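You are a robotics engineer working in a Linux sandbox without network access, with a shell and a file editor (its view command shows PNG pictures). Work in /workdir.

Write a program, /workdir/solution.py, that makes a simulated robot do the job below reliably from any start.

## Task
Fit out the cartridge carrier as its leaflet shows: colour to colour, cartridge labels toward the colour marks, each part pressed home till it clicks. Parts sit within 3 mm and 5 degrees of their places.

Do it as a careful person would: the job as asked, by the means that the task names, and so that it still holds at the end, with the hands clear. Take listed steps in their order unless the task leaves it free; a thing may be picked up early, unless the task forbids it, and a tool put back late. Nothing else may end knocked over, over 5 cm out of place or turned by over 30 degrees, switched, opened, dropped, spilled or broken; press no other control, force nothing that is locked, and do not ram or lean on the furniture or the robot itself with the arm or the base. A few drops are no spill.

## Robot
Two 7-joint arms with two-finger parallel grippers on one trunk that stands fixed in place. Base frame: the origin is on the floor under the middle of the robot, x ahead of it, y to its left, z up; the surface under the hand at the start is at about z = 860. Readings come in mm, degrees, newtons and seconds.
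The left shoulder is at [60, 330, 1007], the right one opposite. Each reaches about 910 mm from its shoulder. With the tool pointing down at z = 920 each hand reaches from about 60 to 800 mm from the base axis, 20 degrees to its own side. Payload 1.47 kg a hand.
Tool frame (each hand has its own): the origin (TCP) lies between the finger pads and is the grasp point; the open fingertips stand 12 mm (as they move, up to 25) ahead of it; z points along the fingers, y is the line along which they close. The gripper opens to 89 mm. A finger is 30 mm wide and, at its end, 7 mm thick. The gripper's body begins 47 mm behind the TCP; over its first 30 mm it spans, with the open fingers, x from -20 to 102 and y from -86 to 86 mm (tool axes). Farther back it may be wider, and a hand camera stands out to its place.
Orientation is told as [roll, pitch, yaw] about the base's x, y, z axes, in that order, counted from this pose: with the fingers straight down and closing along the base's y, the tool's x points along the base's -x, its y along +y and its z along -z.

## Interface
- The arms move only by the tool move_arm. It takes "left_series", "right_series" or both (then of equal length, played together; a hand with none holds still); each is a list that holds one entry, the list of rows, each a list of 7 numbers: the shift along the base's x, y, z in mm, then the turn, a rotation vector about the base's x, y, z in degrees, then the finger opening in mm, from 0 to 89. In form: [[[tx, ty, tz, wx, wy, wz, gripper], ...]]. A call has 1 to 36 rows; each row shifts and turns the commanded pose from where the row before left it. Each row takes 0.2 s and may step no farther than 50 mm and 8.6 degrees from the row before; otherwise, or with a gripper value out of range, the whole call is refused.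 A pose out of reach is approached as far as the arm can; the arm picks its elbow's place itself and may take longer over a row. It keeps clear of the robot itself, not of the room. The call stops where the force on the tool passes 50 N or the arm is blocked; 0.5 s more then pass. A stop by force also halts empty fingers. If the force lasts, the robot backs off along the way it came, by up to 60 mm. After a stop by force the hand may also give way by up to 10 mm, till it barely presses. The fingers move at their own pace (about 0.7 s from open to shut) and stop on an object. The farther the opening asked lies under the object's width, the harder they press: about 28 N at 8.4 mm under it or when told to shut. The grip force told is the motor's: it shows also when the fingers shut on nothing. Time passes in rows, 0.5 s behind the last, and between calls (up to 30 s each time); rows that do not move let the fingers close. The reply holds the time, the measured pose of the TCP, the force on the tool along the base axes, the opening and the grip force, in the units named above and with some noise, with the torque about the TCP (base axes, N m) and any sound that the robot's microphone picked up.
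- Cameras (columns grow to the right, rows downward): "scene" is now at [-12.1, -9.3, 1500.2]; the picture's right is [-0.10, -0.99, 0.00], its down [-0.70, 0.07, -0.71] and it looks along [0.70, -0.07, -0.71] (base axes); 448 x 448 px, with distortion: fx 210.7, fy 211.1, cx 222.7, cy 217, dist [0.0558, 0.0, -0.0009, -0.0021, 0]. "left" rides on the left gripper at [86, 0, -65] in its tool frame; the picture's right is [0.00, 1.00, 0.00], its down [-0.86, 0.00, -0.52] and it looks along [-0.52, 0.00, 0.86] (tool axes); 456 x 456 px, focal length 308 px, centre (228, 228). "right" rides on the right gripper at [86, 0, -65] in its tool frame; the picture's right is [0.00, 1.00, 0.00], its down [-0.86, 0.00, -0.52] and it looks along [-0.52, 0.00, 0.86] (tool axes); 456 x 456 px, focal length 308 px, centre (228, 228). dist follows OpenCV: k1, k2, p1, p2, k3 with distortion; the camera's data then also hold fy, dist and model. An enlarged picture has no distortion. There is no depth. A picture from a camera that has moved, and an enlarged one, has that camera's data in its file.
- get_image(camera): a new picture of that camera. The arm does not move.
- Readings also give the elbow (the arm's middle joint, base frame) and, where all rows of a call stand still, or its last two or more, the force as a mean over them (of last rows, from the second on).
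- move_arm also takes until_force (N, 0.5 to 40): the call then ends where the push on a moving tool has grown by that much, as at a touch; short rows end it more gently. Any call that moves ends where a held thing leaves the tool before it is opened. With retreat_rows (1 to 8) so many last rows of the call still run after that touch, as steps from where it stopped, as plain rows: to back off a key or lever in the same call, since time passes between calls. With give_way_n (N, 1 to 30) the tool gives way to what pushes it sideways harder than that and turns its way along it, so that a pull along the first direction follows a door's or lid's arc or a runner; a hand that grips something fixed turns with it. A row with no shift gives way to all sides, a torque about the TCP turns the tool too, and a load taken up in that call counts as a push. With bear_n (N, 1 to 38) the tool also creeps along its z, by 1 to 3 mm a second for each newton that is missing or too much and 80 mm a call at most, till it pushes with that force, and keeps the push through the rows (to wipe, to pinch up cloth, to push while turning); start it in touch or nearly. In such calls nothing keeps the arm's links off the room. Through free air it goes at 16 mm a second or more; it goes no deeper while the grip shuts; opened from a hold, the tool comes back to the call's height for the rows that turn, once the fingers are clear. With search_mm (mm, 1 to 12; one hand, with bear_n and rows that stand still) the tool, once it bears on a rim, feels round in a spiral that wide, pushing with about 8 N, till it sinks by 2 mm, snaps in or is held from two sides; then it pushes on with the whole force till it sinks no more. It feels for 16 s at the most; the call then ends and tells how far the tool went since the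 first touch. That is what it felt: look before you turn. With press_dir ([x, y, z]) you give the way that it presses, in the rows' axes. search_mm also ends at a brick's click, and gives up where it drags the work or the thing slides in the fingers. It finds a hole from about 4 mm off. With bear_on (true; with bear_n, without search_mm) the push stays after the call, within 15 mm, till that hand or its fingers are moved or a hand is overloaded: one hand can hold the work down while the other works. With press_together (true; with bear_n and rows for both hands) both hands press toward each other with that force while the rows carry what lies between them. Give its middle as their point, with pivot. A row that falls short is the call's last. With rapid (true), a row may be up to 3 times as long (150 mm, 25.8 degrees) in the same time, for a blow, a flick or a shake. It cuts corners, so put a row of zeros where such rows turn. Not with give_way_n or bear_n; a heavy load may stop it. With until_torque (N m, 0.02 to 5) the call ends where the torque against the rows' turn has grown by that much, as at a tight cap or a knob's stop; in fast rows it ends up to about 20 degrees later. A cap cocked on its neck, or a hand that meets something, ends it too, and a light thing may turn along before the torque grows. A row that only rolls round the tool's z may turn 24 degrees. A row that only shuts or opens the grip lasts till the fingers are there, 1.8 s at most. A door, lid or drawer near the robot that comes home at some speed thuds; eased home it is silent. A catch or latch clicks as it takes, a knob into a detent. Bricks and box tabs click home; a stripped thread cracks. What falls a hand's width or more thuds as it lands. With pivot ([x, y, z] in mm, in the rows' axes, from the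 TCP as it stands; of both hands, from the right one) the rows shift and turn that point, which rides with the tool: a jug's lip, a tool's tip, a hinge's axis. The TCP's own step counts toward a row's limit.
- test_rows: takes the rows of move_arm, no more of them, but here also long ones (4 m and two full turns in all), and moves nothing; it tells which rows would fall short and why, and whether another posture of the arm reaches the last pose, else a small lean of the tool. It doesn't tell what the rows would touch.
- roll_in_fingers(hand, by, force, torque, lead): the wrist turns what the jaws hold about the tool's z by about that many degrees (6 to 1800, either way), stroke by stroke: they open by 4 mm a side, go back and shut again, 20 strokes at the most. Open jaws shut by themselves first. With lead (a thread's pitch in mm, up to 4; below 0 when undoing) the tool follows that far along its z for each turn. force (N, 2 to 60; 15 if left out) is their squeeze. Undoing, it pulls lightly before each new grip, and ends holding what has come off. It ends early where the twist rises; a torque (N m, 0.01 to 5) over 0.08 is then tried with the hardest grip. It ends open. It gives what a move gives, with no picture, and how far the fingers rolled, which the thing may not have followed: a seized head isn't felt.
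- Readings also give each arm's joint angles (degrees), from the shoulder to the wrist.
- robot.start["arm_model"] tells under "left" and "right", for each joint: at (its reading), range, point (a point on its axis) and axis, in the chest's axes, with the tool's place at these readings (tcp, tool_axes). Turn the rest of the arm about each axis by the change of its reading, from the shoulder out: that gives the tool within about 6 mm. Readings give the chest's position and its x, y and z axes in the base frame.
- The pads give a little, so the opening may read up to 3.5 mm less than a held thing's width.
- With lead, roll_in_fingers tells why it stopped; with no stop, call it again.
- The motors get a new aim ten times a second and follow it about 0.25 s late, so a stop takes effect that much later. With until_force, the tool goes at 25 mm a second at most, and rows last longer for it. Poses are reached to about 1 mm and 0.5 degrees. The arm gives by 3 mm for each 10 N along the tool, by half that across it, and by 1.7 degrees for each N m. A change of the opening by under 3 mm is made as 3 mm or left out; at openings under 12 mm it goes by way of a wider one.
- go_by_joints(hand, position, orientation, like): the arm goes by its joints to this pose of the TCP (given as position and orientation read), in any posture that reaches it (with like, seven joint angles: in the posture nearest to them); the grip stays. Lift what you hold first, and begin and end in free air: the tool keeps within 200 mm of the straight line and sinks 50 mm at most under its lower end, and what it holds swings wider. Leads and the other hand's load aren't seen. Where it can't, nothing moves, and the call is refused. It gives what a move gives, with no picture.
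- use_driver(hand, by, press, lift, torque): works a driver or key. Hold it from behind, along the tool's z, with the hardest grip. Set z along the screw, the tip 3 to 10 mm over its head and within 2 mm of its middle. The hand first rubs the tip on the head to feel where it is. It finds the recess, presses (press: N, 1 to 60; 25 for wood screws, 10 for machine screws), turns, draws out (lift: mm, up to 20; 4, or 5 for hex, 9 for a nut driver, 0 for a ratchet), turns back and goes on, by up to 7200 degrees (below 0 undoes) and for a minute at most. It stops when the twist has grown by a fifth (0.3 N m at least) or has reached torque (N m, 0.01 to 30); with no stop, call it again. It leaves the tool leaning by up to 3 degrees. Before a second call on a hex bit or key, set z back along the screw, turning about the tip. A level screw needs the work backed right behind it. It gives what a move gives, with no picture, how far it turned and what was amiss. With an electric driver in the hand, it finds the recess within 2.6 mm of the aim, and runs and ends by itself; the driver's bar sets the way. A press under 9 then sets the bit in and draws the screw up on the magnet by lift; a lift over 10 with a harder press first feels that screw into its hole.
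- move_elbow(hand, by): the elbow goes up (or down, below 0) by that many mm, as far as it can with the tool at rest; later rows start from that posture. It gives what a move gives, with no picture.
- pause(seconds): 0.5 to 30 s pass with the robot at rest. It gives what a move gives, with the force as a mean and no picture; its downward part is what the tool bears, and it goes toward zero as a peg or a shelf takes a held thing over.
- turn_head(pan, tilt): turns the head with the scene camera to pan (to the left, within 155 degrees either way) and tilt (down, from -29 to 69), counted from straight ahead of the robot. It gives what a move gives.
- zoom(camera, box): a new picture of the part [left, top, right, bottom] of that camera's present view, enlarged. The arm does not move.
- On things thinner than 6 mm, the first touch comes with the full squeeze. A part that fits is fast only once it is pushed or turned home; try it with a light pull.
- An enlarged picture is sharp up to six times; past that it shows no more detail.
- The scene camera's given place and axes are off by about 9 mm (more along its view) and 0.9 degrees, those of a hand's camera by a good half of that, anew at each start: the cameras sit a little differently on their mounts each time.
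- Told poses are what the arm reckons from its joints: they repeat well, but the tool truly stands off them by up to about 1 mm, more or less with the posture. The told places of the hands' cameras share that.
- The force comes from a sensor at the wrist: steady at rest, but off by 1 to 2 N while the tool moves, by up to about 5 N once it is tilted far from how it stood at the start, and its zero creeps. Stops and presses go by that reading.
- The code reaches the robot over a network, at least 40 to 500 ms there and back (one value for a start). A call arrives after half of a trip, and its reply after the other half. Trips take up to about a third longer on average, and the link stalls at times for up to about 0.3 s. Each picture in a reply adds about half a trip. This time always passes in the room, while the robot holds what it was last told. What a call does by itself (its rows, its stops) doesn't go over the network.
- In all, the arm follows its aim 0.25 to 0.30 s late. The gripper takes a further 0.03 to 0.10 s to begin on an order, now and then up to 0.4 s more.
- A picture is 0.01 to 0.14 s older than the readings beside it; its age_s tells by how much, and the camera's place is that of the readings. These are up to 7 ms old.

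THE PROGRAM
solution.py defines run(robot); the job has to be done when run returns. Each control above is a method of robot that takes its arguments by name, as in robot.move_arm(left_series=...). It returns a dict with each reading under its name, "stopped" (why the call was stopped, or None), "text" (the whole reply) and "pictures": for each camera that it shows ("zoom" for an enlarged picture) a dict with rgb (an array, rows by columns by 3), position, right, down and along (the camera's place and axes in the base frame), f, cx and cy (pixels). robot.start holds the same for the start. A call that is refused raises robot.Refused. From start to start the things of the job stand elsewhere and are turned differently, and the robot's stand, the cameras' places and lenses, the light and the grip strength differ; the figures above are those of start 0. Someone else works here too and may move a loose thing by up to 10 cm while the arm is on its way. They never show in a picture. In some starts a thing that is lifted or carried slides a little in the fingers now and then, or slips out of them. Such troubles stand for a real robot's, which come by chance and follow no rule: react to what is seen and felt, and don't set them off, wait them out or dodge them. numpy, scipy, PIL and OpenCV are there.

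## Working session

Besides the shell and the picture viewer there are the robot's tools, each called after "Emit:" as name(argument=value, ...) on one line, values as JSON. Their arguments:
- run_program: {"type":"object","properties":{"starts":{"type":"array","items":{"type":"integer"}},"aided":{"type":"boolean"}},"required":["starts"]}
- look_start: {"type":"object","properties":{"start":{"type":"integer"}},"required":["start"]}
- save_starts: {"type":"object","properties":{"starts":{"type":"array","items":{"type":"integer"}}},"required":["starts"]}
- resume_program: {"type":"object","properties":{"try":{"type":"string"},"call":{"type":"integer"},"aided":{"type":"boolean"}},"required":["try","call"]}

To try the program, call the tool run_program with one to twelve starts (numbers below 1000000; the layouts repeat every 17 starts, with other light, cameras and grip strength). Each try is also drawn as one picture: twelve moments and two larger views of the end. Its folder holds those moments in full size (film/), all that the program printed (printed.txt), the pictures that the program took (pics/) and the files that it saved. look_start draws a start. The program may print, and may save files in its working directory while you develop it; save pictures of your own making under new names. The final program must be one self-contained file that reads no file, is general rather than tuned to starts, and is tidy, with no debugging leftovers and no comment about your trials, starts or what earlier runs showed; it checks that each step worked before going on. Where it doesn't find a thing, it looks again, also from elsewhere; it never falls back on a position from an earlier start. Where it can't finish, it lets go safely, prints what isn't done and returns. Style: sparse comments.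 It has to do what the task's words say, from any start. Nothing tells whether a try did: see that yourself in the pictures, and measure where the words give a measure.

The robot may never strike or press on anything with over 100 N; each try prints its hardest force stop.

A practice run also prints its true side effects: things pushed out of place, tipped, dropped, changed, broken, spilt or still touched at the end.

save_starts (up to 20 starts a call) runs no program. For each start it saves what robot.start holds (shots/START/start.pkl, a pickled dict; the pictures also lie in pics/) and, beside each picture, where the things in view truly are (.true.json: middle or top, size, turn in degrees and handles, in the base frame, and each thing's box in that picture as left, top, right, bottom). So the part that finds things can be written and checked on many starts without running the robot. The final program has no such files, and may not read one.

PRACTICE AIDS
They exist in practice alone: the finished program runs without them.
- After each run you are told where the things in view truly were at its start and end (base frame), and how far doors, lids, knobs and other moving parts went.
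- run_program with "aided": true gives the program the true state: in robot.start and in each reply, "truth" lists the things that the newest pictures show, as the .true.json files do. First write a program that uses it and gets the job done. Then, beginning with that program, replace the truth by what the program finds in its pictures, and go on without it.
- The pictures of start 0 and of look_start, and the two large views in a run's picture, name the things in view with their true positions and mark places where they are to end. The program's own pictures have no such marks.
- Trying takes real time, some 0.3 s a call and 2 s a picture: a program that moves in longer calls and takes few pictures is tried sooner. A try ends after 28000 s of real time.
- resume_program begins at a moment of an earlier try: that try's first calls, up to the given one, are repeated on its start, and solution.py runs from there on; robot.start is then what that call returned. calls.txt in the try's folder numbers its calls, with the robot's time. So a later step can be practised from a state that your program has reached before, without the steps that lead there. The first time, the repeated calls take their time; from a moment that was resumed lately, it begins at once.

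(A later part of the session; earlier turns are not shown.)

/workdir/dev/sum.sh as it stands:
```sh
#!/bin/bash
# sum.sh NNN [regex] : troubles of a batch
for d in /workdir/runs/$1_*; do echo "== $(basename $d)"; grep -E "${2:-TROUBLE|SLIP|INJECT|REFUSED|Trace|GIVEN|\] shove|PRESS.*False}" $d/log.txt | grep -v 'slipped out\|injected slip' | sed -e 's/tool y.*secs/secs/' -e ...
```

```bash
cd /workdir; dev/sum.sh 020
```

```text
== 020_start27
55 pick it is not where it was; 69 SLIP amber head shift part at [567.2 80.9 911.1] secs since grip 4.; 114 INJECT amber head [-52.8 30.9 62. ]; 247 INJECT orange sensor [-56.1 -55.9 91.6]; 356 pick it is not where it was x2; 817 shove pink connector x8; 909 REFUSED go_by_joints it found no way there; nothing moved; 909 GIVEN UP pink connector it found no way there; nothing moved; 911 REFUSED go_by_joints it found no way there; nothing moved x9; 927 GIVEN UP yellow connector it found no way there; nothing moved; 929 REFUSED go_by_joints it found no way there; nothing moved x9; 945 GIVEN UP white bar it found no way there; nothing moved; 947 REFUSED go_by_joints it found no way there; nothing moved x3
== 020_start28
64 INJECT amber head [84.1 9.2 41.9]; 97 PRESS amber head False off goal [ 0.1 1.2 1.9 0.2 -1. -0. ]; 111 PRESS amber head False off goal [-0.4 0.7 2. 0.1 -0.8 -0.2]; 125 PRESS amber head False off goal [-0.4 0.7 1.7 0.2 -0.8 -0.1]; 128 insert it does not go home; 158 PRESS amber head False off goal [-0.4 0.4 2.4 0. -0.9 -0.4]; 172 PRESS amber head False off goal [-0.7 0. 2.2 -0.1 -1. 0.1]; 186 PRESS amber head False off goal [-0.5 0.4 2.3 0. -0.9 -0. ]; 189 insert it does not go home; 219 PRESS amber head False off goal [ 0.1 0.6 2.3 0.1 -1.1 -0.1]; 233 PRESS amber head False off goal [ 0.3 0.9 2.2 0.2 -1. 0. ]; 247 PRESS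 amber head False off goal [ 0.2 0.9 2.3 0.1 -0.9 -0.1]; 250 insert it does not go home; 280 PRESS amber head False off goal [-0.5 0.2 1.9 0.1 -1. -0.1]; 294 PRESS amber head False off goal [-0.6 0.4 2.1 0.1 -1. -0.2]; 308 PRESS amber head False off goal [-0.6 0.4 2.1 0.1 -1. -0. ]; 311 insert it does not go home; 375 INJECT orange sensor [ -8.7 -92.3 45.4]; 409 pick it is not where it was; 424 SLIP orange sensor stand part at [ 560.8 -283.6 903.6] secs since ; 473 PRESS orange sensor False off goal [ 0.1 0.4 4. -0.1 0.2 -0.1]; 487 PRESS orange sensor False off goal [-0.1 -0.1 3.9 1.2 0. -0.2]; 501 PRESS orange sensor False off goal [-0.6 -0.2 4.1 1.8 -0.4 0.2]; 504 insert it does not go home; 536 PRESS orange sensor False off goal [-1. -0.4 3.5 0.2 -0.4 0.1]; 559 pick it is not where it was x4; 715 INJECT blue cartridge [-91. 19.1 69.7]; 834 pick it is not where it was; 869 SLIP pink cartridge stand part at [349.1 -19.3 903.6] secs since g; 927 pick it is not where it was; 1021 PRESS black connector False off goal [-0.5 0.1 3.2 1.1 0.1 -1.2]; 1028 PRESS black connector False off goal [ 0.1 0.7 2.9 1.3 0.1 -0.5]; 1040 PRESS black connector False off goal [-0.2 1.8 10.8 0.7 0.5 0.3]; 1047 PRESS black connector False off goal [-0. 0.5 9.9 0.4 0.1 -0.1]; 1059 PRESS black connector False off goal [-1.3 -4.2 8.4 0.8 -0. 0.8]; 1066 PRESS black connector False off goal [-0.4 -3.3 10.8 1. -0.2 1.3]; 1067 insert it does not go home; 1098 PRESS black connector False off goal [-3. -4.2 13.9 0.1 -0.2 -0.9; 1112 PRESS black connector False off goal [-4.4 2.6 7.1 -0.5 -0.3 -0.3; 1128 PRESS black connector False off goal [0.1 0.5 3. 3. 0.5 0.4]; 1135 PRESS black connector False off goal [0.7 0.5 2.7 3.1 0.5 0.5]; 1136 insert it does not go home; 1167 PRESS black connector False off goal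 [-2.1 2. 7.4 0.9 -0.8 -0.1]; 1184 pick it is not where it was; 1232 PRESS grey connector False off goal [-3.6 1.9 9. 0.5 -1.3 -0.6]; 1239 PRESS grey connector False off goal [-2.8 0.5 8.6 0.5 -0.9 -1.8]; 1251 PRESS grey connector False off goal [ 0.8 -4. 10.1 0.8 0.1 -0.6]; 1265 PRESS grey connector False off goal [ 1.9 -4.7 9.9 0.8 -0.1 0. ]; 1272 PRESS grey connector False off goal [ 4.6 -1. 10.5 0.7 -0. 0.5]; 1273 insert it does not go home; 1309 PRESS grey connector False off goal [-2.5 -1.4 9.2 0.2 -0.5 -0.5]; 1323 PRESS grey connector False off goal [-0.3 0.5 11. 0.5 -0.5 0. ]; 1337 PRESS grey connector False off goal [-3.6 0.7 11. 0.4 -0.5 -0.5]; 1340 insert it does not go home; 1356 pick it is not where it was; 1384 PRESS grey connector False off goal [ 2.2 -3.3 10.6 0.7 -0.1 -0.7; 1398 PRESS grey connector False off goal [ 2.8 -3.9 9.3 0.5 0. 0.7]; 1405 PRESS grey connector False off goal [-0.2 -2.9 9.5 0.3 -0.2 -1.3]; 1417 PRESS grey connector False off goal [ 0.6 -7.2 7.6 1.1 0.4 0.2]; 1424 PRESS grey connector False off goal [-4.7 -3.3 7.5 1.1 -0.3 0.3]; 1425 insert it does not go home; 1458 PRESS grey connector False off goal [-2.5 -2.2 16. 0.4 -0.4 0.9]; 1472 PRESS grey connector False off goal [ 0.6 -5.1 14.8 0.6 -0.4 0.3]; 1486 PRESS grey connector False off goal [-2.5 -4.3 10.6 1.3 0.1 0.4]; 1489 insert it does not go home; 1503 pick it is not where it was; 1531 PRESS grey connector False off goal [-2.3 -3.7 9.9 0.3 -0.1 -0.1]; 1545 PRESS grey connector False off goal [-2. -2.9 16.2 0.2 -0.3 0. ]; 1559 PRESS grey connector False off goal [ 2.2 -4.8 12. 1. 0.8 0.4]; 1562 insert it does not go home; 1562 GIVEN UP grey connector it does not go home; 1610 INJECT blue connector [-30.5 11.1 102.4]; 1624 pick it is not where it was; 1669 PRESS blue connector False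 off goal [-3.5 -0.4 9.1 -0. -0.4 -0.7]; 1683 PRESS blue connector False off goal [ 2. -2.5 8.3 0.9 0.5 0.1]; 1697 PRESS blue connector False off goal [-3.3 -2.5 7. 0.1 -0.1 1.2]; 1700 insert it does not go home; 1730 PRESS blue connector False off goal [-1.2 -1.5 7.8 0.2 -0.1 0.3]; 1744 PRESS blue connector False off goal [-3.3 -1.8 9. 0.1 -0.5 0.3]; 1758 PRESS blue connector False off goal [-2.5 2. 8. 0.2 0.3 0.4]; 1761 insert it does not go home; 1781 SLIP blue connector fit part at [634.3 -54.6 942.8] secs since gr; 1793 shove blue connector x2; 1808 GIVEN UP blue connector None; 1813 shove pink connector x9; 1898 GIVEN UP pink connector None; 1963 PRESS yellow connector False off goal [ 1.5 -2.9 3.4 7.1 1.2 1. ]; 1977 PRESS yellow connector False off goal [ 1.7 -1.5 3.3 5.9 1.2 0.8]; 1991 PRESS yellow connector False off goal [ 2.5 -2.7 3.2 6.6 0.4 0.7]; 1994 insert it does not go home; 2025 PRESS yellow connector False off goal [ 0.8 -2.5 2.9 5.7 -0.7 0.7; 2039 PRESS yellow connector False off goal [ 0.3 -3.2 2.3 6.3 -0.6 0.5; 2053 PRESS yellow connector False off goal [ 1.3 -2.8 2.5 5.8 -0.8 0.5; 2056 insert it does not go home; 2087 PRESS yellow connector False off goal [ 1.2 -3.5 2.2 6.8 1.3 1. ]; 2101 PRESS yellow connector False off goal [ 1.8 -2.4 2.1 6.5 1.4 0.5]; 2115 PRESS yellow connector False off goal [ 1.3 -2.9 2.1 6.3 1.2 0.6]; 2118 insert it does not go home; 2149 PRESS yellow connector False off goal [ 0.8 -2.7 1.7 5.5 -0.3 0.8; 2163 PRESS yellow connector False off goal [ 0.6 -3.5 1.9 6.3 -0.2 0.7; 2177 PRESS yellow connector False off goal [ 1.9 -2.5 2.3 6.2 0.1 0.8]; 2180 insert it does not go home; 2211 PRESS yellow connector False off goal [ 2.1 -3.6 1.8 5.7 -0.1 0.7; 2225 PRESS yellow connector False off goal [ 2.2 -2.1 2.2 5.3 -0.1 0.7; 2239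 PRESS yellow connector False off goal [ 1.4 -2.5 2.3 6.1 0.5 0.7]; 2242 insert it does not go home; 2273 PRESS yellow connector False off goal [ 0.7 -3.3 2.6 6.1 -0.4 0.4; 2287 PRESS yellow connector False off goal [ 0.4 -2.8 2.5 6.1 -0.8 0.3; 2301 PRESS yellow connector False off goal [ 1.7 -3.5 2.6 6.3 -0.8 0.5; 2304 insert it does not go home; 2335 PRESS yellow connector False off goal [ 1.2 -2.8 3.2 6.6 0.2 0.3]; 2349 PRESS yellow connector False off goal [ 0.9 -2.6 3.6 6.1 0.1 0.6]; 2363 PRESS yellow connector False off goal [-6.3 -0.2 6.1 -0.4 -0.2 1.; 2366 insert it does not go home; 2366 GIVEN UP yellow connector it does not go home; 2387 INJECT white bar [-28.9 16.3 94.2]; 2407 pick it is not where it was x2; 2425 shove white bar; 2439 pick it is not where it was x3; 2503 PRESS white bar False off goal [ 1. 1.5 8.2 -1.8 -0.2 -0.2]; 2517 PRESS white bar False off goal [ 0.3 0.5 8.4 -0.8 0. -0.7]; 2531 PRESS white bar False off goal [-0.3 1.4 8. -0.4 -0.5 -0.6]; 2534 insert it does not go home; 2549 pick it is not where it was; 2549 GIVEN UP white bar it is not where it was
== 020_start29
64 INJECT amber head [-57.1 14.6 59.8]; 81 pick it is not where it was; 99 pick the grip missed; 539 INJECT yellow cartridge [-62.6 -31.5 101.6]; 602 shove black connector x5; 822 SLIP blue connector fit part at [485.7 92.3 908.9] secs since grip; 1004 INJECT white bar [-89. 17.7 52.5]; 1035 PRESS white bar False off goal [-1.9 1.1 9.8 -0.7 -1.7 0. ]
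== 020_start30
64 INJECT amber head [-56.9 14.9 61.2]; 154 REFUSED go_by_joints it found no way there; nothing moved x9; 170 GIVEN UP orange sensor it found no way there; nothing moved; 172 REFUSED go_by_joints it found no way there; nothing moved x9; 188 GIVEN UP black cartridge it found no way there; nothing moved; 190 REFUSED go_by_joints it found no way there; nothing moved x9; 206 GIVEN UP grey cartridge it found no way there; nothing moved; 208 REFUSED go_by_joints it found no way there; nothing moved x9; 224 GIVEN UP blue cartridge it found no way there; nothing moved; 226 REFUSED go_by_joints it found no way there; nothing moved x9; 242 GIVEN UP pink cartridge it found no way there; nothing moved; 244 REFUSED go_by_joints it found no way there; nothing moved x9; 260 GIVEN UP yellow cartridge it found no way there; nothing moved; 262 REFUSED go_by_joints it found no way there; nothing moved x9; 278 GIVEN UP black connector it found no way there; nothing moved; 280 REFUSED go_by_joints it found no way there; nothing moved x9; 296 GIVEN UP grey connector it found no way there; nothing moved; 298 REFUSED go_by_joints it found no way there; nothing moved x9; 314 GIVEN UP blue connector it found no way there; nothing moved; 316 REFUSED go_by_joints it found no way there; nothing moved x9; 332 GIVEN UP pink connector it found no way there; nothing moved; 334 REFUSED go_by_joints it found no way there; nothing moved x9; 350 GIVEN UP yellow connector it found no way there; nothing moved; 352 REFUSED go_by_joints it found no way there; nothing moved x9; 368 GIVEN UP white bar it found no way there; nothing moved; 370 REFUSED go_by_joints it found no way there; nothing moved x3
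== 020_start31
108 INJECT orange sensor [ -5.5 -76.8 92.3]; 262 INJECT grey cartridge [-52.3 51.2 109.6]; 321 pick it is not where it was; 410 INJECT blue cartridge [-20.7 10.3 107.8]; 741 INJECT grey connector [-56.8 31.2 93.6]; 825 shove pink connector x2; 962 INJECT yellow connector [ 1. -55.7 101.3]; 1069 INJECT white bar [-69.8 15.8 87.4]
== 020_start32
64 INJECT amber head [-32.2 15.3 59.8]; 151 INJECT orange sensor [ -9.6 -81.9 93. ]; 424 pick something is in the way of the fingers; 493 INJECT black connector [-25.9 56.5 101.4]; 536 pick it is not where it was; 614 shove grey connector; 810 SLIP pink connector fit part at [ 654.4 -136.4 908.4] secs since g; 924 INJECT white bar [-55.8 14.8 98.1]
== 020_start33
64 INJECT amber head [-4.6 15.1 58.3]; 80 pick it is not where it was x8; 195 GIVEN UP amber head it is not where it was; 291 INJECT black cartridge [-21.5 56.8 113.1]; 312 SLIP black cartridge stand part at [472. -48.1 929.2] secs since g; 444 SLIP grey cartridge fit part at [566.1 -32.2 974.6] secs since gri; 505 PRESS grey cartridge False off goal [-0.2 -3.3 2.9 4.3 -0. 0.4]; 512 PRESS grey cartridge False off goal [-0.4 -4.5 2.3 6. -0.2 0.5]; 605 INJECT pink cartridge [-26.6 -10.7 107.6]; 627 pick something is in the way of the fingers x2; 660 shove pink cartridge; 660 choose_shove there is no way to take it; 673 shove pink cartridge; 673 choose_shove there is no way to take it; 686 shove pink cartridge; 686 choose_shove there is no way to take it; 699 shove pink cartridge; 699 choose_shove there is no way to take it; 712 shove pink cartridge; 712 choose_shove there is no way to take it; 712 GIVEN UP pink cartridge there is no way to take it; 747 SLIP yellow cartridge fit part at [447.5 -36.1 917.9] secs since g; 791 travel the arm falls short x4; 873 SLIP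 yellow cartridge shift part at [ 377.1 -110.4 944. ] secs sin; 895 travel the arm falls short; 895 GIVEN UP yellow cartridge the arm falls short; 1132 PRESS pink connector False off goal [ 2. -1.6 -4. 8. 0.8 1. ]; 1146 PRESS pink connector False off goal [ 3.5 0.9 -12.6 3. 3.1 -0.6]; 1164 PRESS pink connector False off goal [ 20.2 2.1 -25.1 -1.3 1.2 1.8; 1167 insert it does not go home; 1197 PRESS pink connector False off goal [-2. -6. 8.2 0.3 0.6 -0.9]; 1211 PRESS pink connector False off goal [-9. -8. 5.7 -0.1 0.4 -3.5]; 1225 PRESS pink connector False off goal [-5.6 -8.7 8. -0.3 0.6 -0.1]; 1228 insert it does not go home; 1258 PRESS pink connector False off goal [-1.7 -9.5 9.6 -0.1 0.7 0.9]; 1272 PRESS pink connector False off goal [-3.2 -6.8 8.9 0.1 0.2 -1.6]; 1286 PRESS pink connector False off goal [-5.2 -2.8 7.1 -0.8 1.4 -0. ]; 1289 insert it does not go home; 1309 SLIP pink connector fit part at [ 655.3 -113. 909. ] secs since g; 1378 PRESS pink connector False off goal [-4.8 -3.5 7. -0.3 0.6 0.3]; 1392 PRESS pink connector False off goal [-6.7 -5.6 6.1 -0.5 0.8 0.6]; 1406 PRESS pink connector False off goal [-6.2 -0.4 8.1 -0.2 -0. -0.3]; 1409 insert it does not go home; 1439 PRESS pink connector False off goal [-4. 1.3 8.5 -0.1 0.4 -0.5]; 1453 PRESS pink connector False off goal [-4.5 -6.9 9.2 -0.4 0.9 -0.5]; 1467 PRESS pink connector False off goal [-8.5 -6.8 7.1 -0.3 0.4 -0.2]; 1470 insert it does not go home; 1470 GIVEN UP pink connector it does not go home; 1531 PRESS yellow connector False off goal [12. -6.6 -0.1 2.8 7.8 1.2]; 1545 PRESS yellow connector False off goal [ 1.6 -1. 10.6 0. -0.6 -1. ; 1559 PRESS yellow connector False off goal [ 1.2 -8.1 10.7 0.8 -0.3 0.; 1570 PRESS yellow connector False off goal [12.4 -8.2 0.4 2.9 6.5 -0.5; 1608 INJECT white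 bar [-37.7 15.4 110.4]; 1622 shove white bar x5; 1728 GIVEN UP white bar None
```

```bash
cd /workdir; wc -l src/*.py; cat src/50_arm.py src/60_plan.py
```

```text
  188 src/10_geom.py
  115 src/20_models.py
  200 src/30_fit.py
  323 src/40_find.py
   94 src/45_bench.py
  163 src/50_arm.py
  309 src/60_plan.py
  363 src/70_job.py
 1755 total


# ---------------------------------------------------------------- arms

class Trouble(Exception):
    """A step went wrong in a way that a fresh look and another go may mend."""


class Kinematics:
    REST = np.radians([20, 10, 0, 90, 0, 85, 0])
    WEIGHT = np.array([0.5, 0.5, 0.8, 0.2, 0.8, 0.3, 0.2])

    def __init__(self, model, chest):
        self.at, self.limit = np.radians(model['at']), np.radians(model['range'])
        self.point = apply(chest, model['point'])
        self.axis = unit(np.array(model['axis']) @ chest[:3, :3].T)
        self.tool = chest @ frame(Rotation.from_matrix(np.array(model['tool_axes']).T).as_matrix(), model['tcp'])
        self.cross = np.array([np.cross(np.eye(3), a) for a in self.axis])

    def forward(self, q):
        """Tool poses, joint points and joint axes for rows of joint angles."""
        n = len(q)
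        R, t = np.tile(np.eye(3), (n, 1, 1)), np.zeros((n, 3))
        P, A, T = np.zeros((n, 7, 3)), np.zeros((n, 7, 3)), np.tile(np.eye(4), (n, 1, 1))
        for j, K in enumerate(self.cross):
            d = (q[:, j] - self.at[j])[:, None, None]
            P[:, j], A[:, j] = R @ self.point[j] + t, R @ self.axis[j]
            R = R @ (np.eye(3) + np.sin(d) * K + (1 - np.cos(d)) * (K @ K))
            t = P[:, j] - R @ self.point[j]
        T[:, :3, :3], T[:, :3, 3] = R, t
        return T @ self.tool, P, A

    def descend(self, goals, q, rounds=36):
        middle, half = self.limit.mean(1), np.ptp(self.limit, axis=1) / 2
        for i in range(rounds):
            T, P, A = self.forward(q)
            twist = Rotation.from_matrix(goals[:, :3, :3] @ T[:, :3, :3].transpose(0, 2, 1)).as_rotvec()
            e = np.c_[(goals - T)[:, :3, 3] / 300, twist]
            Jt = np.concatenate([np.cross(A, T[:, None, :3, 3] - P) / 300, A], 2)
            J = Jt.transpose(0, 2, 1)
            ease = -(0.5 * ((q - middle) / half) ** 7 + 0.25 * self.WEIGHT * (q - self.REST)) * (i < rounds - 7)
            dq = Jt @ np.linalg.solve(J @ Jt + 2e-3 * np.eye(6), e[..., None] - J @ ease[..., None])
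            dq = dq[..., 0] + ease
            q = np.clip(q + dq / np.maximum(1, 2 * np.abs(dq).max(1))[:, None], *self.limit.T)
        return q, 300 * norm(e), P

    def solve(self, goals, bench):
        """The easiest posture for each tool pose, and its cost (infinite where there is none)."""
        seeds = self.REST + np.radians([[0, 0, 0, 0, a, 0, b] for a in (-50, 50) for b in (-120, 0, 120)])
        n, m = len(goals), len(seeds)
        q, miss, P = self.descend(np.repeat(goals, m, 0), np.tile(seeds, (n, 1)))
        room = np.degrees(np.minimum(q - self.limit[:, 0], self.limit[:, 1] - q))
        cost = (self.WEIGHT * (q - self.REST) ** 2).sum(1) + (np.maximum(40 - room, 0) ** 2).sum(1) / 150
        bad = (miss > 2) | (room.min(1) < 12) | (q[:, 3] < 0.6) | (np.abs(q[:, 5]) < 0.25)
        wrist = P[:, 5]
        bad |= (P[:, 3, 2] < bench.table + 200) | (wrist[:, 2] < bench.table + 105) | (wrist[:, 0] < 235)
        bad |= apply(inverse(bench.carrier), P[:, 4:])[..., 0].max(1) > SHELF.lo[0, 0] - 50
        cost = np.where(bad, np.inf, cost).reshape(n, m)
        best = np.arange(n), cost.argmin(1)
        return q.reshape(n, m, 7)[best], cost[best]


class Arm:
    def __init__(self, robot, hand):
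        self.robot, self.hand = robot, hand
        self.side = 1 if hand == 'left' else -1
        chest = frame(np.array(robot.start['chest axes']).T, robot.start['chest position'])
        self.kin = Kinematics(robot.start['arm_model'][hand], chest)
        self.mount = np.eye(4)
        self.asked = 89.0
        self.load, self.clicked = None, False
        self.read(robot.start)

    def read(self, reply):
        roll, pitch, yaw = reply[self.hand + '_orientation']
        self.T = frame(tool_axes(yaw, pitch, roll), reply[self.hand + '_position'])
        self.q = np.radians(reply[self.hand + '_joint angles'])
        self.width = reply[self.hand + '_width']
        self.clicked |= 'snap' in reply.get('text', '')
        if self.load and self.width < self.load.width - 6:
            self.let_go()
            raise Trouble('it slipped out of the fingers')
        return reply

    def let_go(self):
        if self.load:
            self.load.part.T, self.load = self.T @ self.load.held, None

    def play(self, steps, **options):
        rows = [[*map(float, s), float(self.asked)] for s in steps]
        for i in range(0, len(rows), 36):
            reply = self.read(self.robot.move_arm(**{self.hand + '_series': [rows[i:i + 36]]}, **options))
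            if reply['stopped']:
                break
        return reply

    def follow(self, poses, step=35.0, rest=0, **options):
        steps, last = [], self.T
        for T in poses:
            d = gap(last, T)
            n = int(max(norm(d[:3]) / step, norm(d[3:]) / 8)) + 1
            steps += [d / n] * n
            last = T
        return self.play(steps + [np.zeros(6)] * rest, **options)

    def go(self, poses):
        """A move through free air."""
        return self.follow(poses, step=30 if self.load else 45)

    def bear(self, force, rows, **options):
        """Presses straight down with this force, then eases off."""
        self.play([np.zeros(6)] * rows, bear_n=force, press_dir=[0, 0, -1], **options)
        self.play([np.r_[-Z, 0, 0, 0]] * 4, until_force=1)

    def weigh(self):
        """The upward force on the tool at rest."""
        return self.read(self.robot.pause(seconds=0.5))[self.hand + '_ft_force'][2]

    def shapes(self):
        """The hand and what it holds, with their poses in the tool's axes."""
        if not self.load:
            return [(hand(max(self.asked, self.width)), np.eye(4))]
        corners = self.load.part.shape.corners
        return [(hand(self.width), np.eye(4)), (Shape([np.c_[corners.min(0), corners.max(0)].ravel()]), self.load.held)]

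    def at(self, T):
        miss = gap(self.T, T)
        return norm(miss[:3]) < 3 and norm(miss[3:]) < 2

    def reach(self, poses, bench):
        """Postures for the way in to each of these poses, and their costs."""
        q, cost = self.kin.solve(np.array(poses), bench)
        q, miss, _ = self.kin.descend(np.array([way_in(T)[0] for T in poses]), q, 12)
        return q, np.where((miss < 2) & (q[:, 3] > 0.5), cost, np.inf)

    def spin_to(self, q):
        """How far the tool turns about the vertical on the way to this posture."""
        yaws = np.unwrap([lean_and_yaw(T)[1] for T in self.kin.forward(np.linspace(self.q, q, 16))[0]], period=360)
        return yaws[-1] - yaws[0]

    def grip(self, opening):
        self.let_go()
        self.asked = float(np.clip(opening, 0, 89))
        return self.play([np.zeros(6)] * 2)

    def by_joints(self, T, q):
        angles = Rotation.from_matrix(T[:3, :3] @ DOWN).as_euler('xyz', degrees=True)
        return self.read(self.robot.go_by_joints(hand=self.hand, position=T[:3, 3].tolist(),
                                                 orientation=angles.tolist(), like=np.degrees(q).tolist()))

    def picture(self, zoom=1.0, at=None):
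        """A picture enlarged so many times, about the point at or else above the fingers."""
        size = int(456 / min(max(zoom, 1), 6))
        centre = np.array([228.0, 0.0])
        if at is not None:
            d = apply(inverse(self.T @ CAMERA @ self.mount), at)
            centre = 228 + 308 * d[:2] / max(d[2], 1)
        left, top = (int(v) for v in np.clip(centre - size / 2, 0, 456 - size))
        if size == 456:
            picture = self.robot.get_image(camera=self.hand)['pictures'][self.hand]
        else:
            picture = self.robot.zoom(camera=self.hand, box=[left, top, left + size, top + size])['pictures']['zoom']
        return View(picture, self.hand, self.mount, self.width)


# ---------------------------------------------------------------- planning

# How each kind of part is held to be fitted: the camera's side, the width, and where the fingertips' middle lies.
FITTING = {'head': (X, 44, (0, 0, 9)), 'sensor': (-Y, 16, (0, 0, 11.5)), 'cartridge': (-Y, 50, (0, -7, 26)),
           'connector': (-Y, 13, (0, -3, 3)), 'bar': (-Y, 14, (0, 6.5, 7))}
LOWEST_TOOL = 24
BAR_ROLL = 52


def lean_and_yaw(T):
    lean = unit(np.cross(-Z, T[:3, 2])) * np.degrees(np.arccos(np.clip(-T[2, 2], -1, 1)))
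    R = turn(-lean) @ T[:3, :3] @ DOWN
    return lean, np.degrees(np.arctan2(R[1, 0], R[0, 0]))


def way_in(T):
    """Poses that lead to T: along the fingers, then straight down."""
    return [shifted(T, 25 * Z - 50 * T[:3, 2]), shifted(T, 25 * Z), T]


def detour(carrier, start, end):
    """Corners that take a load round the carrier rather than across it."""
    a, b = apply(inverse(carrier), [start, end])
    corners = [(x, y, a[2]) for x in (-85, 85) for y in (-140, 140, a[1], b[1])]

    def cost(via):
        P = np.array([a, *via, b])[:, :2]
        over = (np.abs(np.linspace(P[:-1], P[1:], 30)) < [80, 135]).all(2).mean(0)
        return (norm(P[1:] - P[:-1]) * (1 + 5 * over) + 25).sum()

    return [apply(carrier, p) for p in min((via for n in range(4) for via in permutations(corners, n)), key=cost)]


def straight(start, end, spin, via=()):
    """Poses on straight lines by way of these points, whose turn about the vertical comes nearest to spin degrees."""
    (lean0, yaw0), (lean1, yaw1) = lean_and_yaw(start), lean_and_yaw(end)
    yaw1 += 360 * np.round((spin - yaw1 + yaw0) / 360)
    P = np.array([start[:3, 3], *via, end[:3, 3]])
    along = np.r_[0, np.cumsum(norm(P[1:] - P[:-1]) + 0.001)]
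    n = int(max(along[-1] / 28, (abs(yaw1 - yaw0) + norm(lean1 - lean0)) / 7.5)) + 2
    points = np.column_stack([np.interp(np.linspace(0, along[-1], n), along, c) for c in P.T])
    turns = np.linspace([*lean0, yaw0], [*lean1, yaw1], n)
    return [frame(turn(x[:3]) @ tool_axes(x[3]), p) for x, p in zip(turns, points)]


class Room:
    """Points on everything that a hand has to keep off."""

    def __init__(self, bench, *but):
        self.bench, self.back = bench, inverse(bench.carrier)
        self.shapes = bench.others(*but) + [(s, bench.carrier) for s in (CARRIER, NEST)]
        self.things = np.vstack([apply(T, s.skin) for s, T in self.shapes])
        self.points = np.vstack([apply(bench.carrier, np.r_[RIM.skin, SHELF_EDGE]), self.things])

    def distance(self, P):
        """How near these points come to anything, below zero if they are inside it or under the board's top."""
        under = (P[:, 2] - self.bench.level(P)).min()
        return min([s.depth(apply(inverse(T), P)).min() for s, T in self.shapes + [(RIM, self.bench.carrier)]]
                   + [under] * int(under < -3))

    def clearance(self, shape, T, most=12.0):
        corners = apply(T, shape.corners)
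        near = ((self.points > corners.min(0) - most) & (self.points < corners.max(0) + most)).all(1)
        P = apply(inverse(T), self.points[near])
        for lo, hi in zip(shape.lo, shape.hi):
            most = min(most, np.maximum(lo - P, P - hi).max(1).min(initial=most))
        return min(most, SHELF.depth(apply(self.back, corners)).min())

    def height(self, shape, T):
        corners = apply(T, shape.corners)
        return (corners[:, 2] - self.bench.level(corners)).min()

    def route(self, shapes, path, least):
        """The path drawn back from the shelf and lifted over everything, and so high over the ground at least."""
        poses = []
        for T in path:
            far = max(apply(self.back @ T @ H, s.corners)[:, 0].max() for s, H in shapes) - SHELF.lo[0, 0] + 12
            T = shifted(T, -max(far, 0) * self.bench.carrier[:3, 0])
            T = shifted(T, max(least - min(self.height(s, T @ H) for s, H in shapes), 0) * Z)
            for _ in range(15):
                if min(self.clearance(s, T @ H) for s, H in shapes) < 10:
                    T = shifted(T, 8 * Z)
            poses.append(T)
        z = np.pad([T[2, 3] for T in poses], 1, 'edge')
        poses = [shifted(T, (max(z[i:i + 3]) - T[2, 3]) * Z) for i, T in enumerate(poses)]
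        return poses[:1] + poses + poses[-1:]


class Grasp:
    """A tool pose on a part: to 'fit' it, to 'stand' it up or to 'shift' it elsewhere."""

    def __init__(self, aim, part, pose, T, width, cost=0.0):
        self.aim, self.part, self.T, self.width, self.cost = aim, part, T, width, cost
        self.held = inverse(T) @ pose
        self.opening = self.arm = self.q = None

    @property
    def rolls(self):
        return self.aim == 'stand' and self.part.kind == 'bar'

    @property
    def release(self):
        return self.width + (4 if self.rolls else 20)

    def resembles(self, T):
        return norm(gap(T, self.T)[:3]) < 15 and np.abs(np.diag(T[:3, :3].T @ self.T[:3, :3])).min() > 0.94


def jaw_lines(part):
    """The level lines along which the jaws can close, each with the width there and the points to be covered."""
    R = part.T[:3, :3]
    if part.kind != 'connector':
        skin = (part.shape if part.kind == 'head' else part.face).skin
        sides = [(R[:, i], np.ptp(skin[:, i]), np.abs(skin - part.middle)[:, i]) for i in range(3)]
        return [(s * y, width, apply(part.T, skin[out > width / 2 - 0.1]))
                for y, width, out in sides for s in (1, -1) if width < 60 and abs(y[2]) < 0.55]
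    body, ends = apply(part.T, np.linspace(Z, 13 * Z, 13)), apply(part.T, [0 * Z, 25 * Z])
    if R[2, 2] > 0.9:
        return [(turn(Z, a) @ X, 13, body) for a in range(0, 360, 30)]
    lines = [(turn(R[:, 2], roll) @ unit(np.cross(Z, R[:, 2])), 13, body) for roll in (0, 10, -10)]
    lines += [(unit(R[:, 2] * [1, 1, 0]), 25, ends)] * int(abs(R[2, 2]) < 0.2)
    return [(s * y, width, core) for y, width, core in lines for s in (1, -1)]


def side_grasps(aim, part, bench, line, lean, offsets, cost):
    """Grasps along a jaw line, from as deep as the ground allows upward, whose pads hold enough of the part."""
    y, width, core = line
    over, depth, enough = (0.6, 1.8, 0.6) if part.kind == 'connector' else (1.5, 4.5, 0.03)
    side = unit(np.cross(Z, y))
    R = turn(y, -lean) @ np.column_stack([side, y, np.cross(side, y)])
    corners = np.array([(a, b * (width / 2 + 12), 0) for a in (-15, 15) for b in (-1, 1)]) @ R.T
    grasps, underside = [], apply(part.T, part.shape.corners)[:, 2].min()
    for offset in offsets:
        tips = core.mean(0) + offset * side
        ground = bench.level(tips + corners).min()
        ground = underside if underside > ground + 3 else ground
        drop = min(tips[2] + corners[:, 2].min() - ground - over, tips[2] - core[:, 2].max() + 20)
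        for rise in (0, 3, 6, 9, 12):
            T = frame(R, tips - (drop - rise) * Z - tip(width) * R[:, 2])
            P = apply(inverse(T), core)
            share = ((np.abs(P[:, 0]) < (10 if len(core) == 2 else 13.5)) & (P[:, 2] < tip(width) - depth)).mean()
            if share > enough:
                price = cost + abs(offset) / 10 + rise / 7 + 12 * abs(y[2]) - 2 * share
                grasps.append(Grasp(aim, part, part.T, T, width, price))
    return grasps


def fitting_grasps(part, bench):
    camera, width, tips = FITTING[part.kind]
    hold = frame(np.column_stack([camera, np.cross(-Z, camera), -Z]), tips + tip(width) * Z)
    if part.T[2, 2] > 0.97:
        for yaw in range(0, 360, {'cartridge': 360, 'connector': 30}.get(part.kind, 180)):
            pose = part.T @ frame(turn(Z, yaw))
            yield [Grasp('fit', part, pose, pose @ hold, width)]


def standing_grasps(part, bench):
    """Grasps of a lying part with the camera toward its top, so that it stands once the tool lies low."""
    up = part.T[:3, 2]
    lean = LOWEST_TOOL - np.degrees(np.arcsin(np.clip(up[2], -1, 1))) * (up[2] > -0.9)
    for line in jaw_lines(part) if up[2] < 0.9 else ():
        if part.kind == 'bar':
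            # A bar on its side is taken by its top, to be tipped over.
            y, width, _ = line
            T = frame(np.column_stack([unit(np.cross(Z, y)), y, np.cross(unit(np.cross(Z, y)), y)]), part.centre())
            if abs(up[2]) < 0.1 and abs(part.T[2, 1]) < 0.05:
                yield [Grasp('stand', part, part.T, shifted(T, (tip(width) + 3.2) * Z), width)]
        elif up[2] < -0.9 or unit(np.cross(Z, line[0])) @ up > 0.7:
            if part.kind == 'connector':
                options = [(np.clip(lean, -10, most), (8.5, 11), (10 - most) / 8) for most in (10, 6)]
            else:
                offsets = {'cartridge': (4, 10, 16), 'sensor': (3.5,), 'head': (8.5, 11)}[part.kind]
                options = [(lean + more, offsets, abs(more) / 10) for more in (1, -5, 10)]
            yield from (side_grasps('stand', part, bench, line, *option) for option in options)


def shifting_grasps(part, bench):
    offsets = (0, 5, -5, 9, -9, 14, -14, 20, -20) + (40, -40, 60, -60) * (part.kind == 'bar')
    for line in jaw_lines(part):
        for lean in (0, 12, -12, 25, -25, 45, -45):
            yield side_grasps('shift', part, bench, line, lean, offsets, abs(lean) / 30 + 2 * (len(line[2]) == 2))


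def freest(grasps, room):
    """The best of these grasps that the open hand gets to, and can close on, without touching anything else."""
    best = None
    for g in sorted(grasps, key=lambda g: g.cost):
        if best and g.cost >= best.cost:
            break
        shut, skin = hand(round(g.width)), g.part.shape.skin
        if sum(g.resembles(T) for T in g.part.missed) > 1 or room.clearance(shut, g.T, 1) < 0.5 \
                or shut.depth(apply(g.held, skin[skin[:, 2] > 45])).min(initial=9) < 1:
            continue
        for spare in (14, 9, 6, 4):
            g.opening = round(g.width) + spare
            shape = hand(g.opening)
            margin = room.clearance(shape, g.T, 6)
            if margin > 1.2 and room.height(shape, g.T) > 0.2 \
                    and all(room.clearance(shape, T, 6) > 1.2 for T in [shifted(g.T, 10 * Z)] + way_in(g.T)[:2]):
                g.cost += (6 - margin) / 3 + 20 / spare
                best = g if best is None or g.cost < best.cost else best
                break
    return best


def choose_grasp(part, room, arms, aims=('fit', 'stand', 'shift')):
    """The grasp that brings the part furthest on. The last of the arms does the fitting."""
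    for aim in aims:
        groups = {'fit': fitting_grasps, 'stand': standing_grasps, 'shift': shifting_grasps}[aim](part, room.bench)
        free, options = [g for group in groups for g in [freest(group, room)] if g], []
        for arm in (arms[-1:] if aim == 'fit' else arms) if free else ():
            q, cost = arm.reach([g.T for g in free], room.bench)
            options += [(c + g.cost, g, arm, q) for c, g, q in zip(cost, free, q) if np.isfinite(c)]
        if options:
            _, grasp, arm, q = min(options, key=first)
            grasp.arm, grasp.q = arm, q
            return grasp


def setting_axes(grasp):
    """The tool's axes, but for a turn about the vertical, in which the held part is to be let go."""
    R = grasp.T[:3, :3]
    rest = R @ grasp.held[:3, :3]
    if grasp.rolls:
        return turn(X, BAR_ROLL) @ DOWN
    if grasp.aim == 'stand':
        up = rest[:, 2] if rest[2, 2] > -0.9 else unit(R[:, 0] * [1, 1, 0])
        return turn(Y, 90 - max(np.degrees(np.arcsin(-R[:, 2] @ up)), LOWEST_TOOL)) @ DOWN
    i = np.abs(rest[2]).argmax()
    if grasp.part.kind == 'connector' and i != 2:
        return R
    return turn(np.degrees(np.cross(rest[:, i] * np.sign(rest[2, i]), Z))) @ R


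def set_on(grasp, R, p):
    """The tool's pose with these axes that sets the held part on the point p."""
    pose = frame(R) @ grasp.held
    return frame(R, p - np.r_[grasp.part.centre(pose)[:2], apply(pose, grasp.part.shape.corners)[:, 2].min()])


def choose_place(grasp, room, arms):
    """A free spot, well in from the table's edge, from which the next grasp goes on: tool pose, posture and spot."""
    bench, part, R = room.bench, grasp.part, setting_axes(grasp)
    grid = np.array([(x, y, 0) for x in (-260, -225, -195, -105, -70, -35, 0, 35) for y in range(-285, 320, 30)])
    spots, radius = apply(bench.carrier, grid), part.size.max() / 2
    spots[:, 2] = bench.level(spots)
    free = np.array([norm((room.things - p)[:, :2]).min() for p in spots]) - radius
    worth = np.maximum(65 - free, 0) / 12 + norm(spots - grasp.T[:3, 3]) / 150 + np.maximum(-grid[:, 0] - 100, 0) / 50
    worth += np.maximum(np.abs(grid[:, 1]) - 190, 0) / 50
    worth += sum(6 * (norm((spots - p)[:, :2]) < 40) for p in part.was)
    usable = np.flatnonzero((free > 20) & (np.abs(off_board(grid)) > radius + 12))
    best = usable[np.argsort(worth[usable])]
    best = np.r_[best[:8], best[8::3][:16]]
    options = [(set_on(grasp, turn(Z, yaw) @ R, spots[i]), i) for i in best for yaw in range(0, 360, 30)]
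    q, cost = grasp.arm.reach([T for T, _ in options], bench)
    cost += worth[[i for _, i in options]] + np.abs(q - grasp.q).sum(1) / 5
    shape, places = hand(grasp.release), []
    for k in np.argsort(cost)[:np.isfinite(cost).sum()]:
        T, i = options[k]
        if len(places) < 25 and min(room.clearance(shape, U) for U in way_in(T)) > 8 \
                and room.height(shape, T) > -1 - 3 * grasp.rolls:
            places.append((T, q[k], spots[i]))
            then = copy.copy(part)
            then.T = T @ grasp.held
            if grasp.aim == 'stand' and part.kind in ('connector', 'bar'):
                along = unit(then.T[:3, 1] * [1, 1, 0])
                then.T = frame(np.column_stack([np.cross(along, Z), along, Z]), spots[i])
            then.T = shifted(then.T, 10 * unit((spots[i] - arms[-1].kin.point[0]) * [1, 1, 0]))
            if choose_grasp(then, room, arms, ('fit', 'stand')):
                return places[-1]
    if not places and grasp.aim == 'stand':
        grasp.aim = 'shift'
        return choose_place(grasp, room, arms)
    if not places:
        raise Trouble('there is no room to put it')
    return places[0]


def shoving_pose(part, room, R, way):
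    """The lowest pose with these axes from which the shut fingers can push the part that way, if there is one."""
    skin, middle, shape = apply(part.T, part.shape.skin), part.centre(), hand(0)
    for z in np.arange(skin[:, 2].min() + 1.5, skin[:, 2].max() - 1.5):
        T = frame(R, np.r_[middle[:2], z] - tip(0) * R[:, 2])
        while shape.depth(apply(inverse(T), skin)).min() < 2.5:
            T = shifted(T, -1.5 * unit(way))
        path = [shifted(T, d) for d in (30 * Z, 12 * Z, 0, way / 2, way)]
        if all(room.height(shape, U) > 1 and room.clearance(shape, U, 2) > 0.7 for U in path):
            return T


def choose_shove(part, room, arms):
    """An arm, its pose and posture with the shut fingers behind the part, and a push toward free room."""
    skin, options = apply(part.T, part.shape.skin), []
    for angle in range(0, 360, 30):
        way = (20 if part.small else 28) * turn(Z, angle) @ X
        gaps = [room.distance(skin + s * way) for s in (0, 0.15, 0.3, 0.6, 0.9)]
        axes = [turn(Y, -lean) @ tool_axes(angle + yaw) for lean in (0, 14) for yaw in range(0, 360, 90)]
        poses = [shoving_pose(part, room, R, way) for R in axes if min(gaps) > min(gaps[0], 3) - 0.5]
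        poses = [T for T in poses if T is not None]
        for arm in arms if poses else ():
            q, cost = arm.reach(poses, room.bench)
            cost += [T[2, 3] / 2 + 10 * abs(T[0, 2]) - min(gaps[-1], 20) / 2 for T in poses]
            cost += sum(15 * (norm(part.centre() + way - p) < 0.9 * norm(way)) for p in part.was)
            options += [(c, arm, T, posture, way) for c, T, posture in zip(cost, poses, q) if np.isfinite(c)]
    if not options:
        raise Trouble('there is no way to take it')
    return min(options, key=first)[1:]
```

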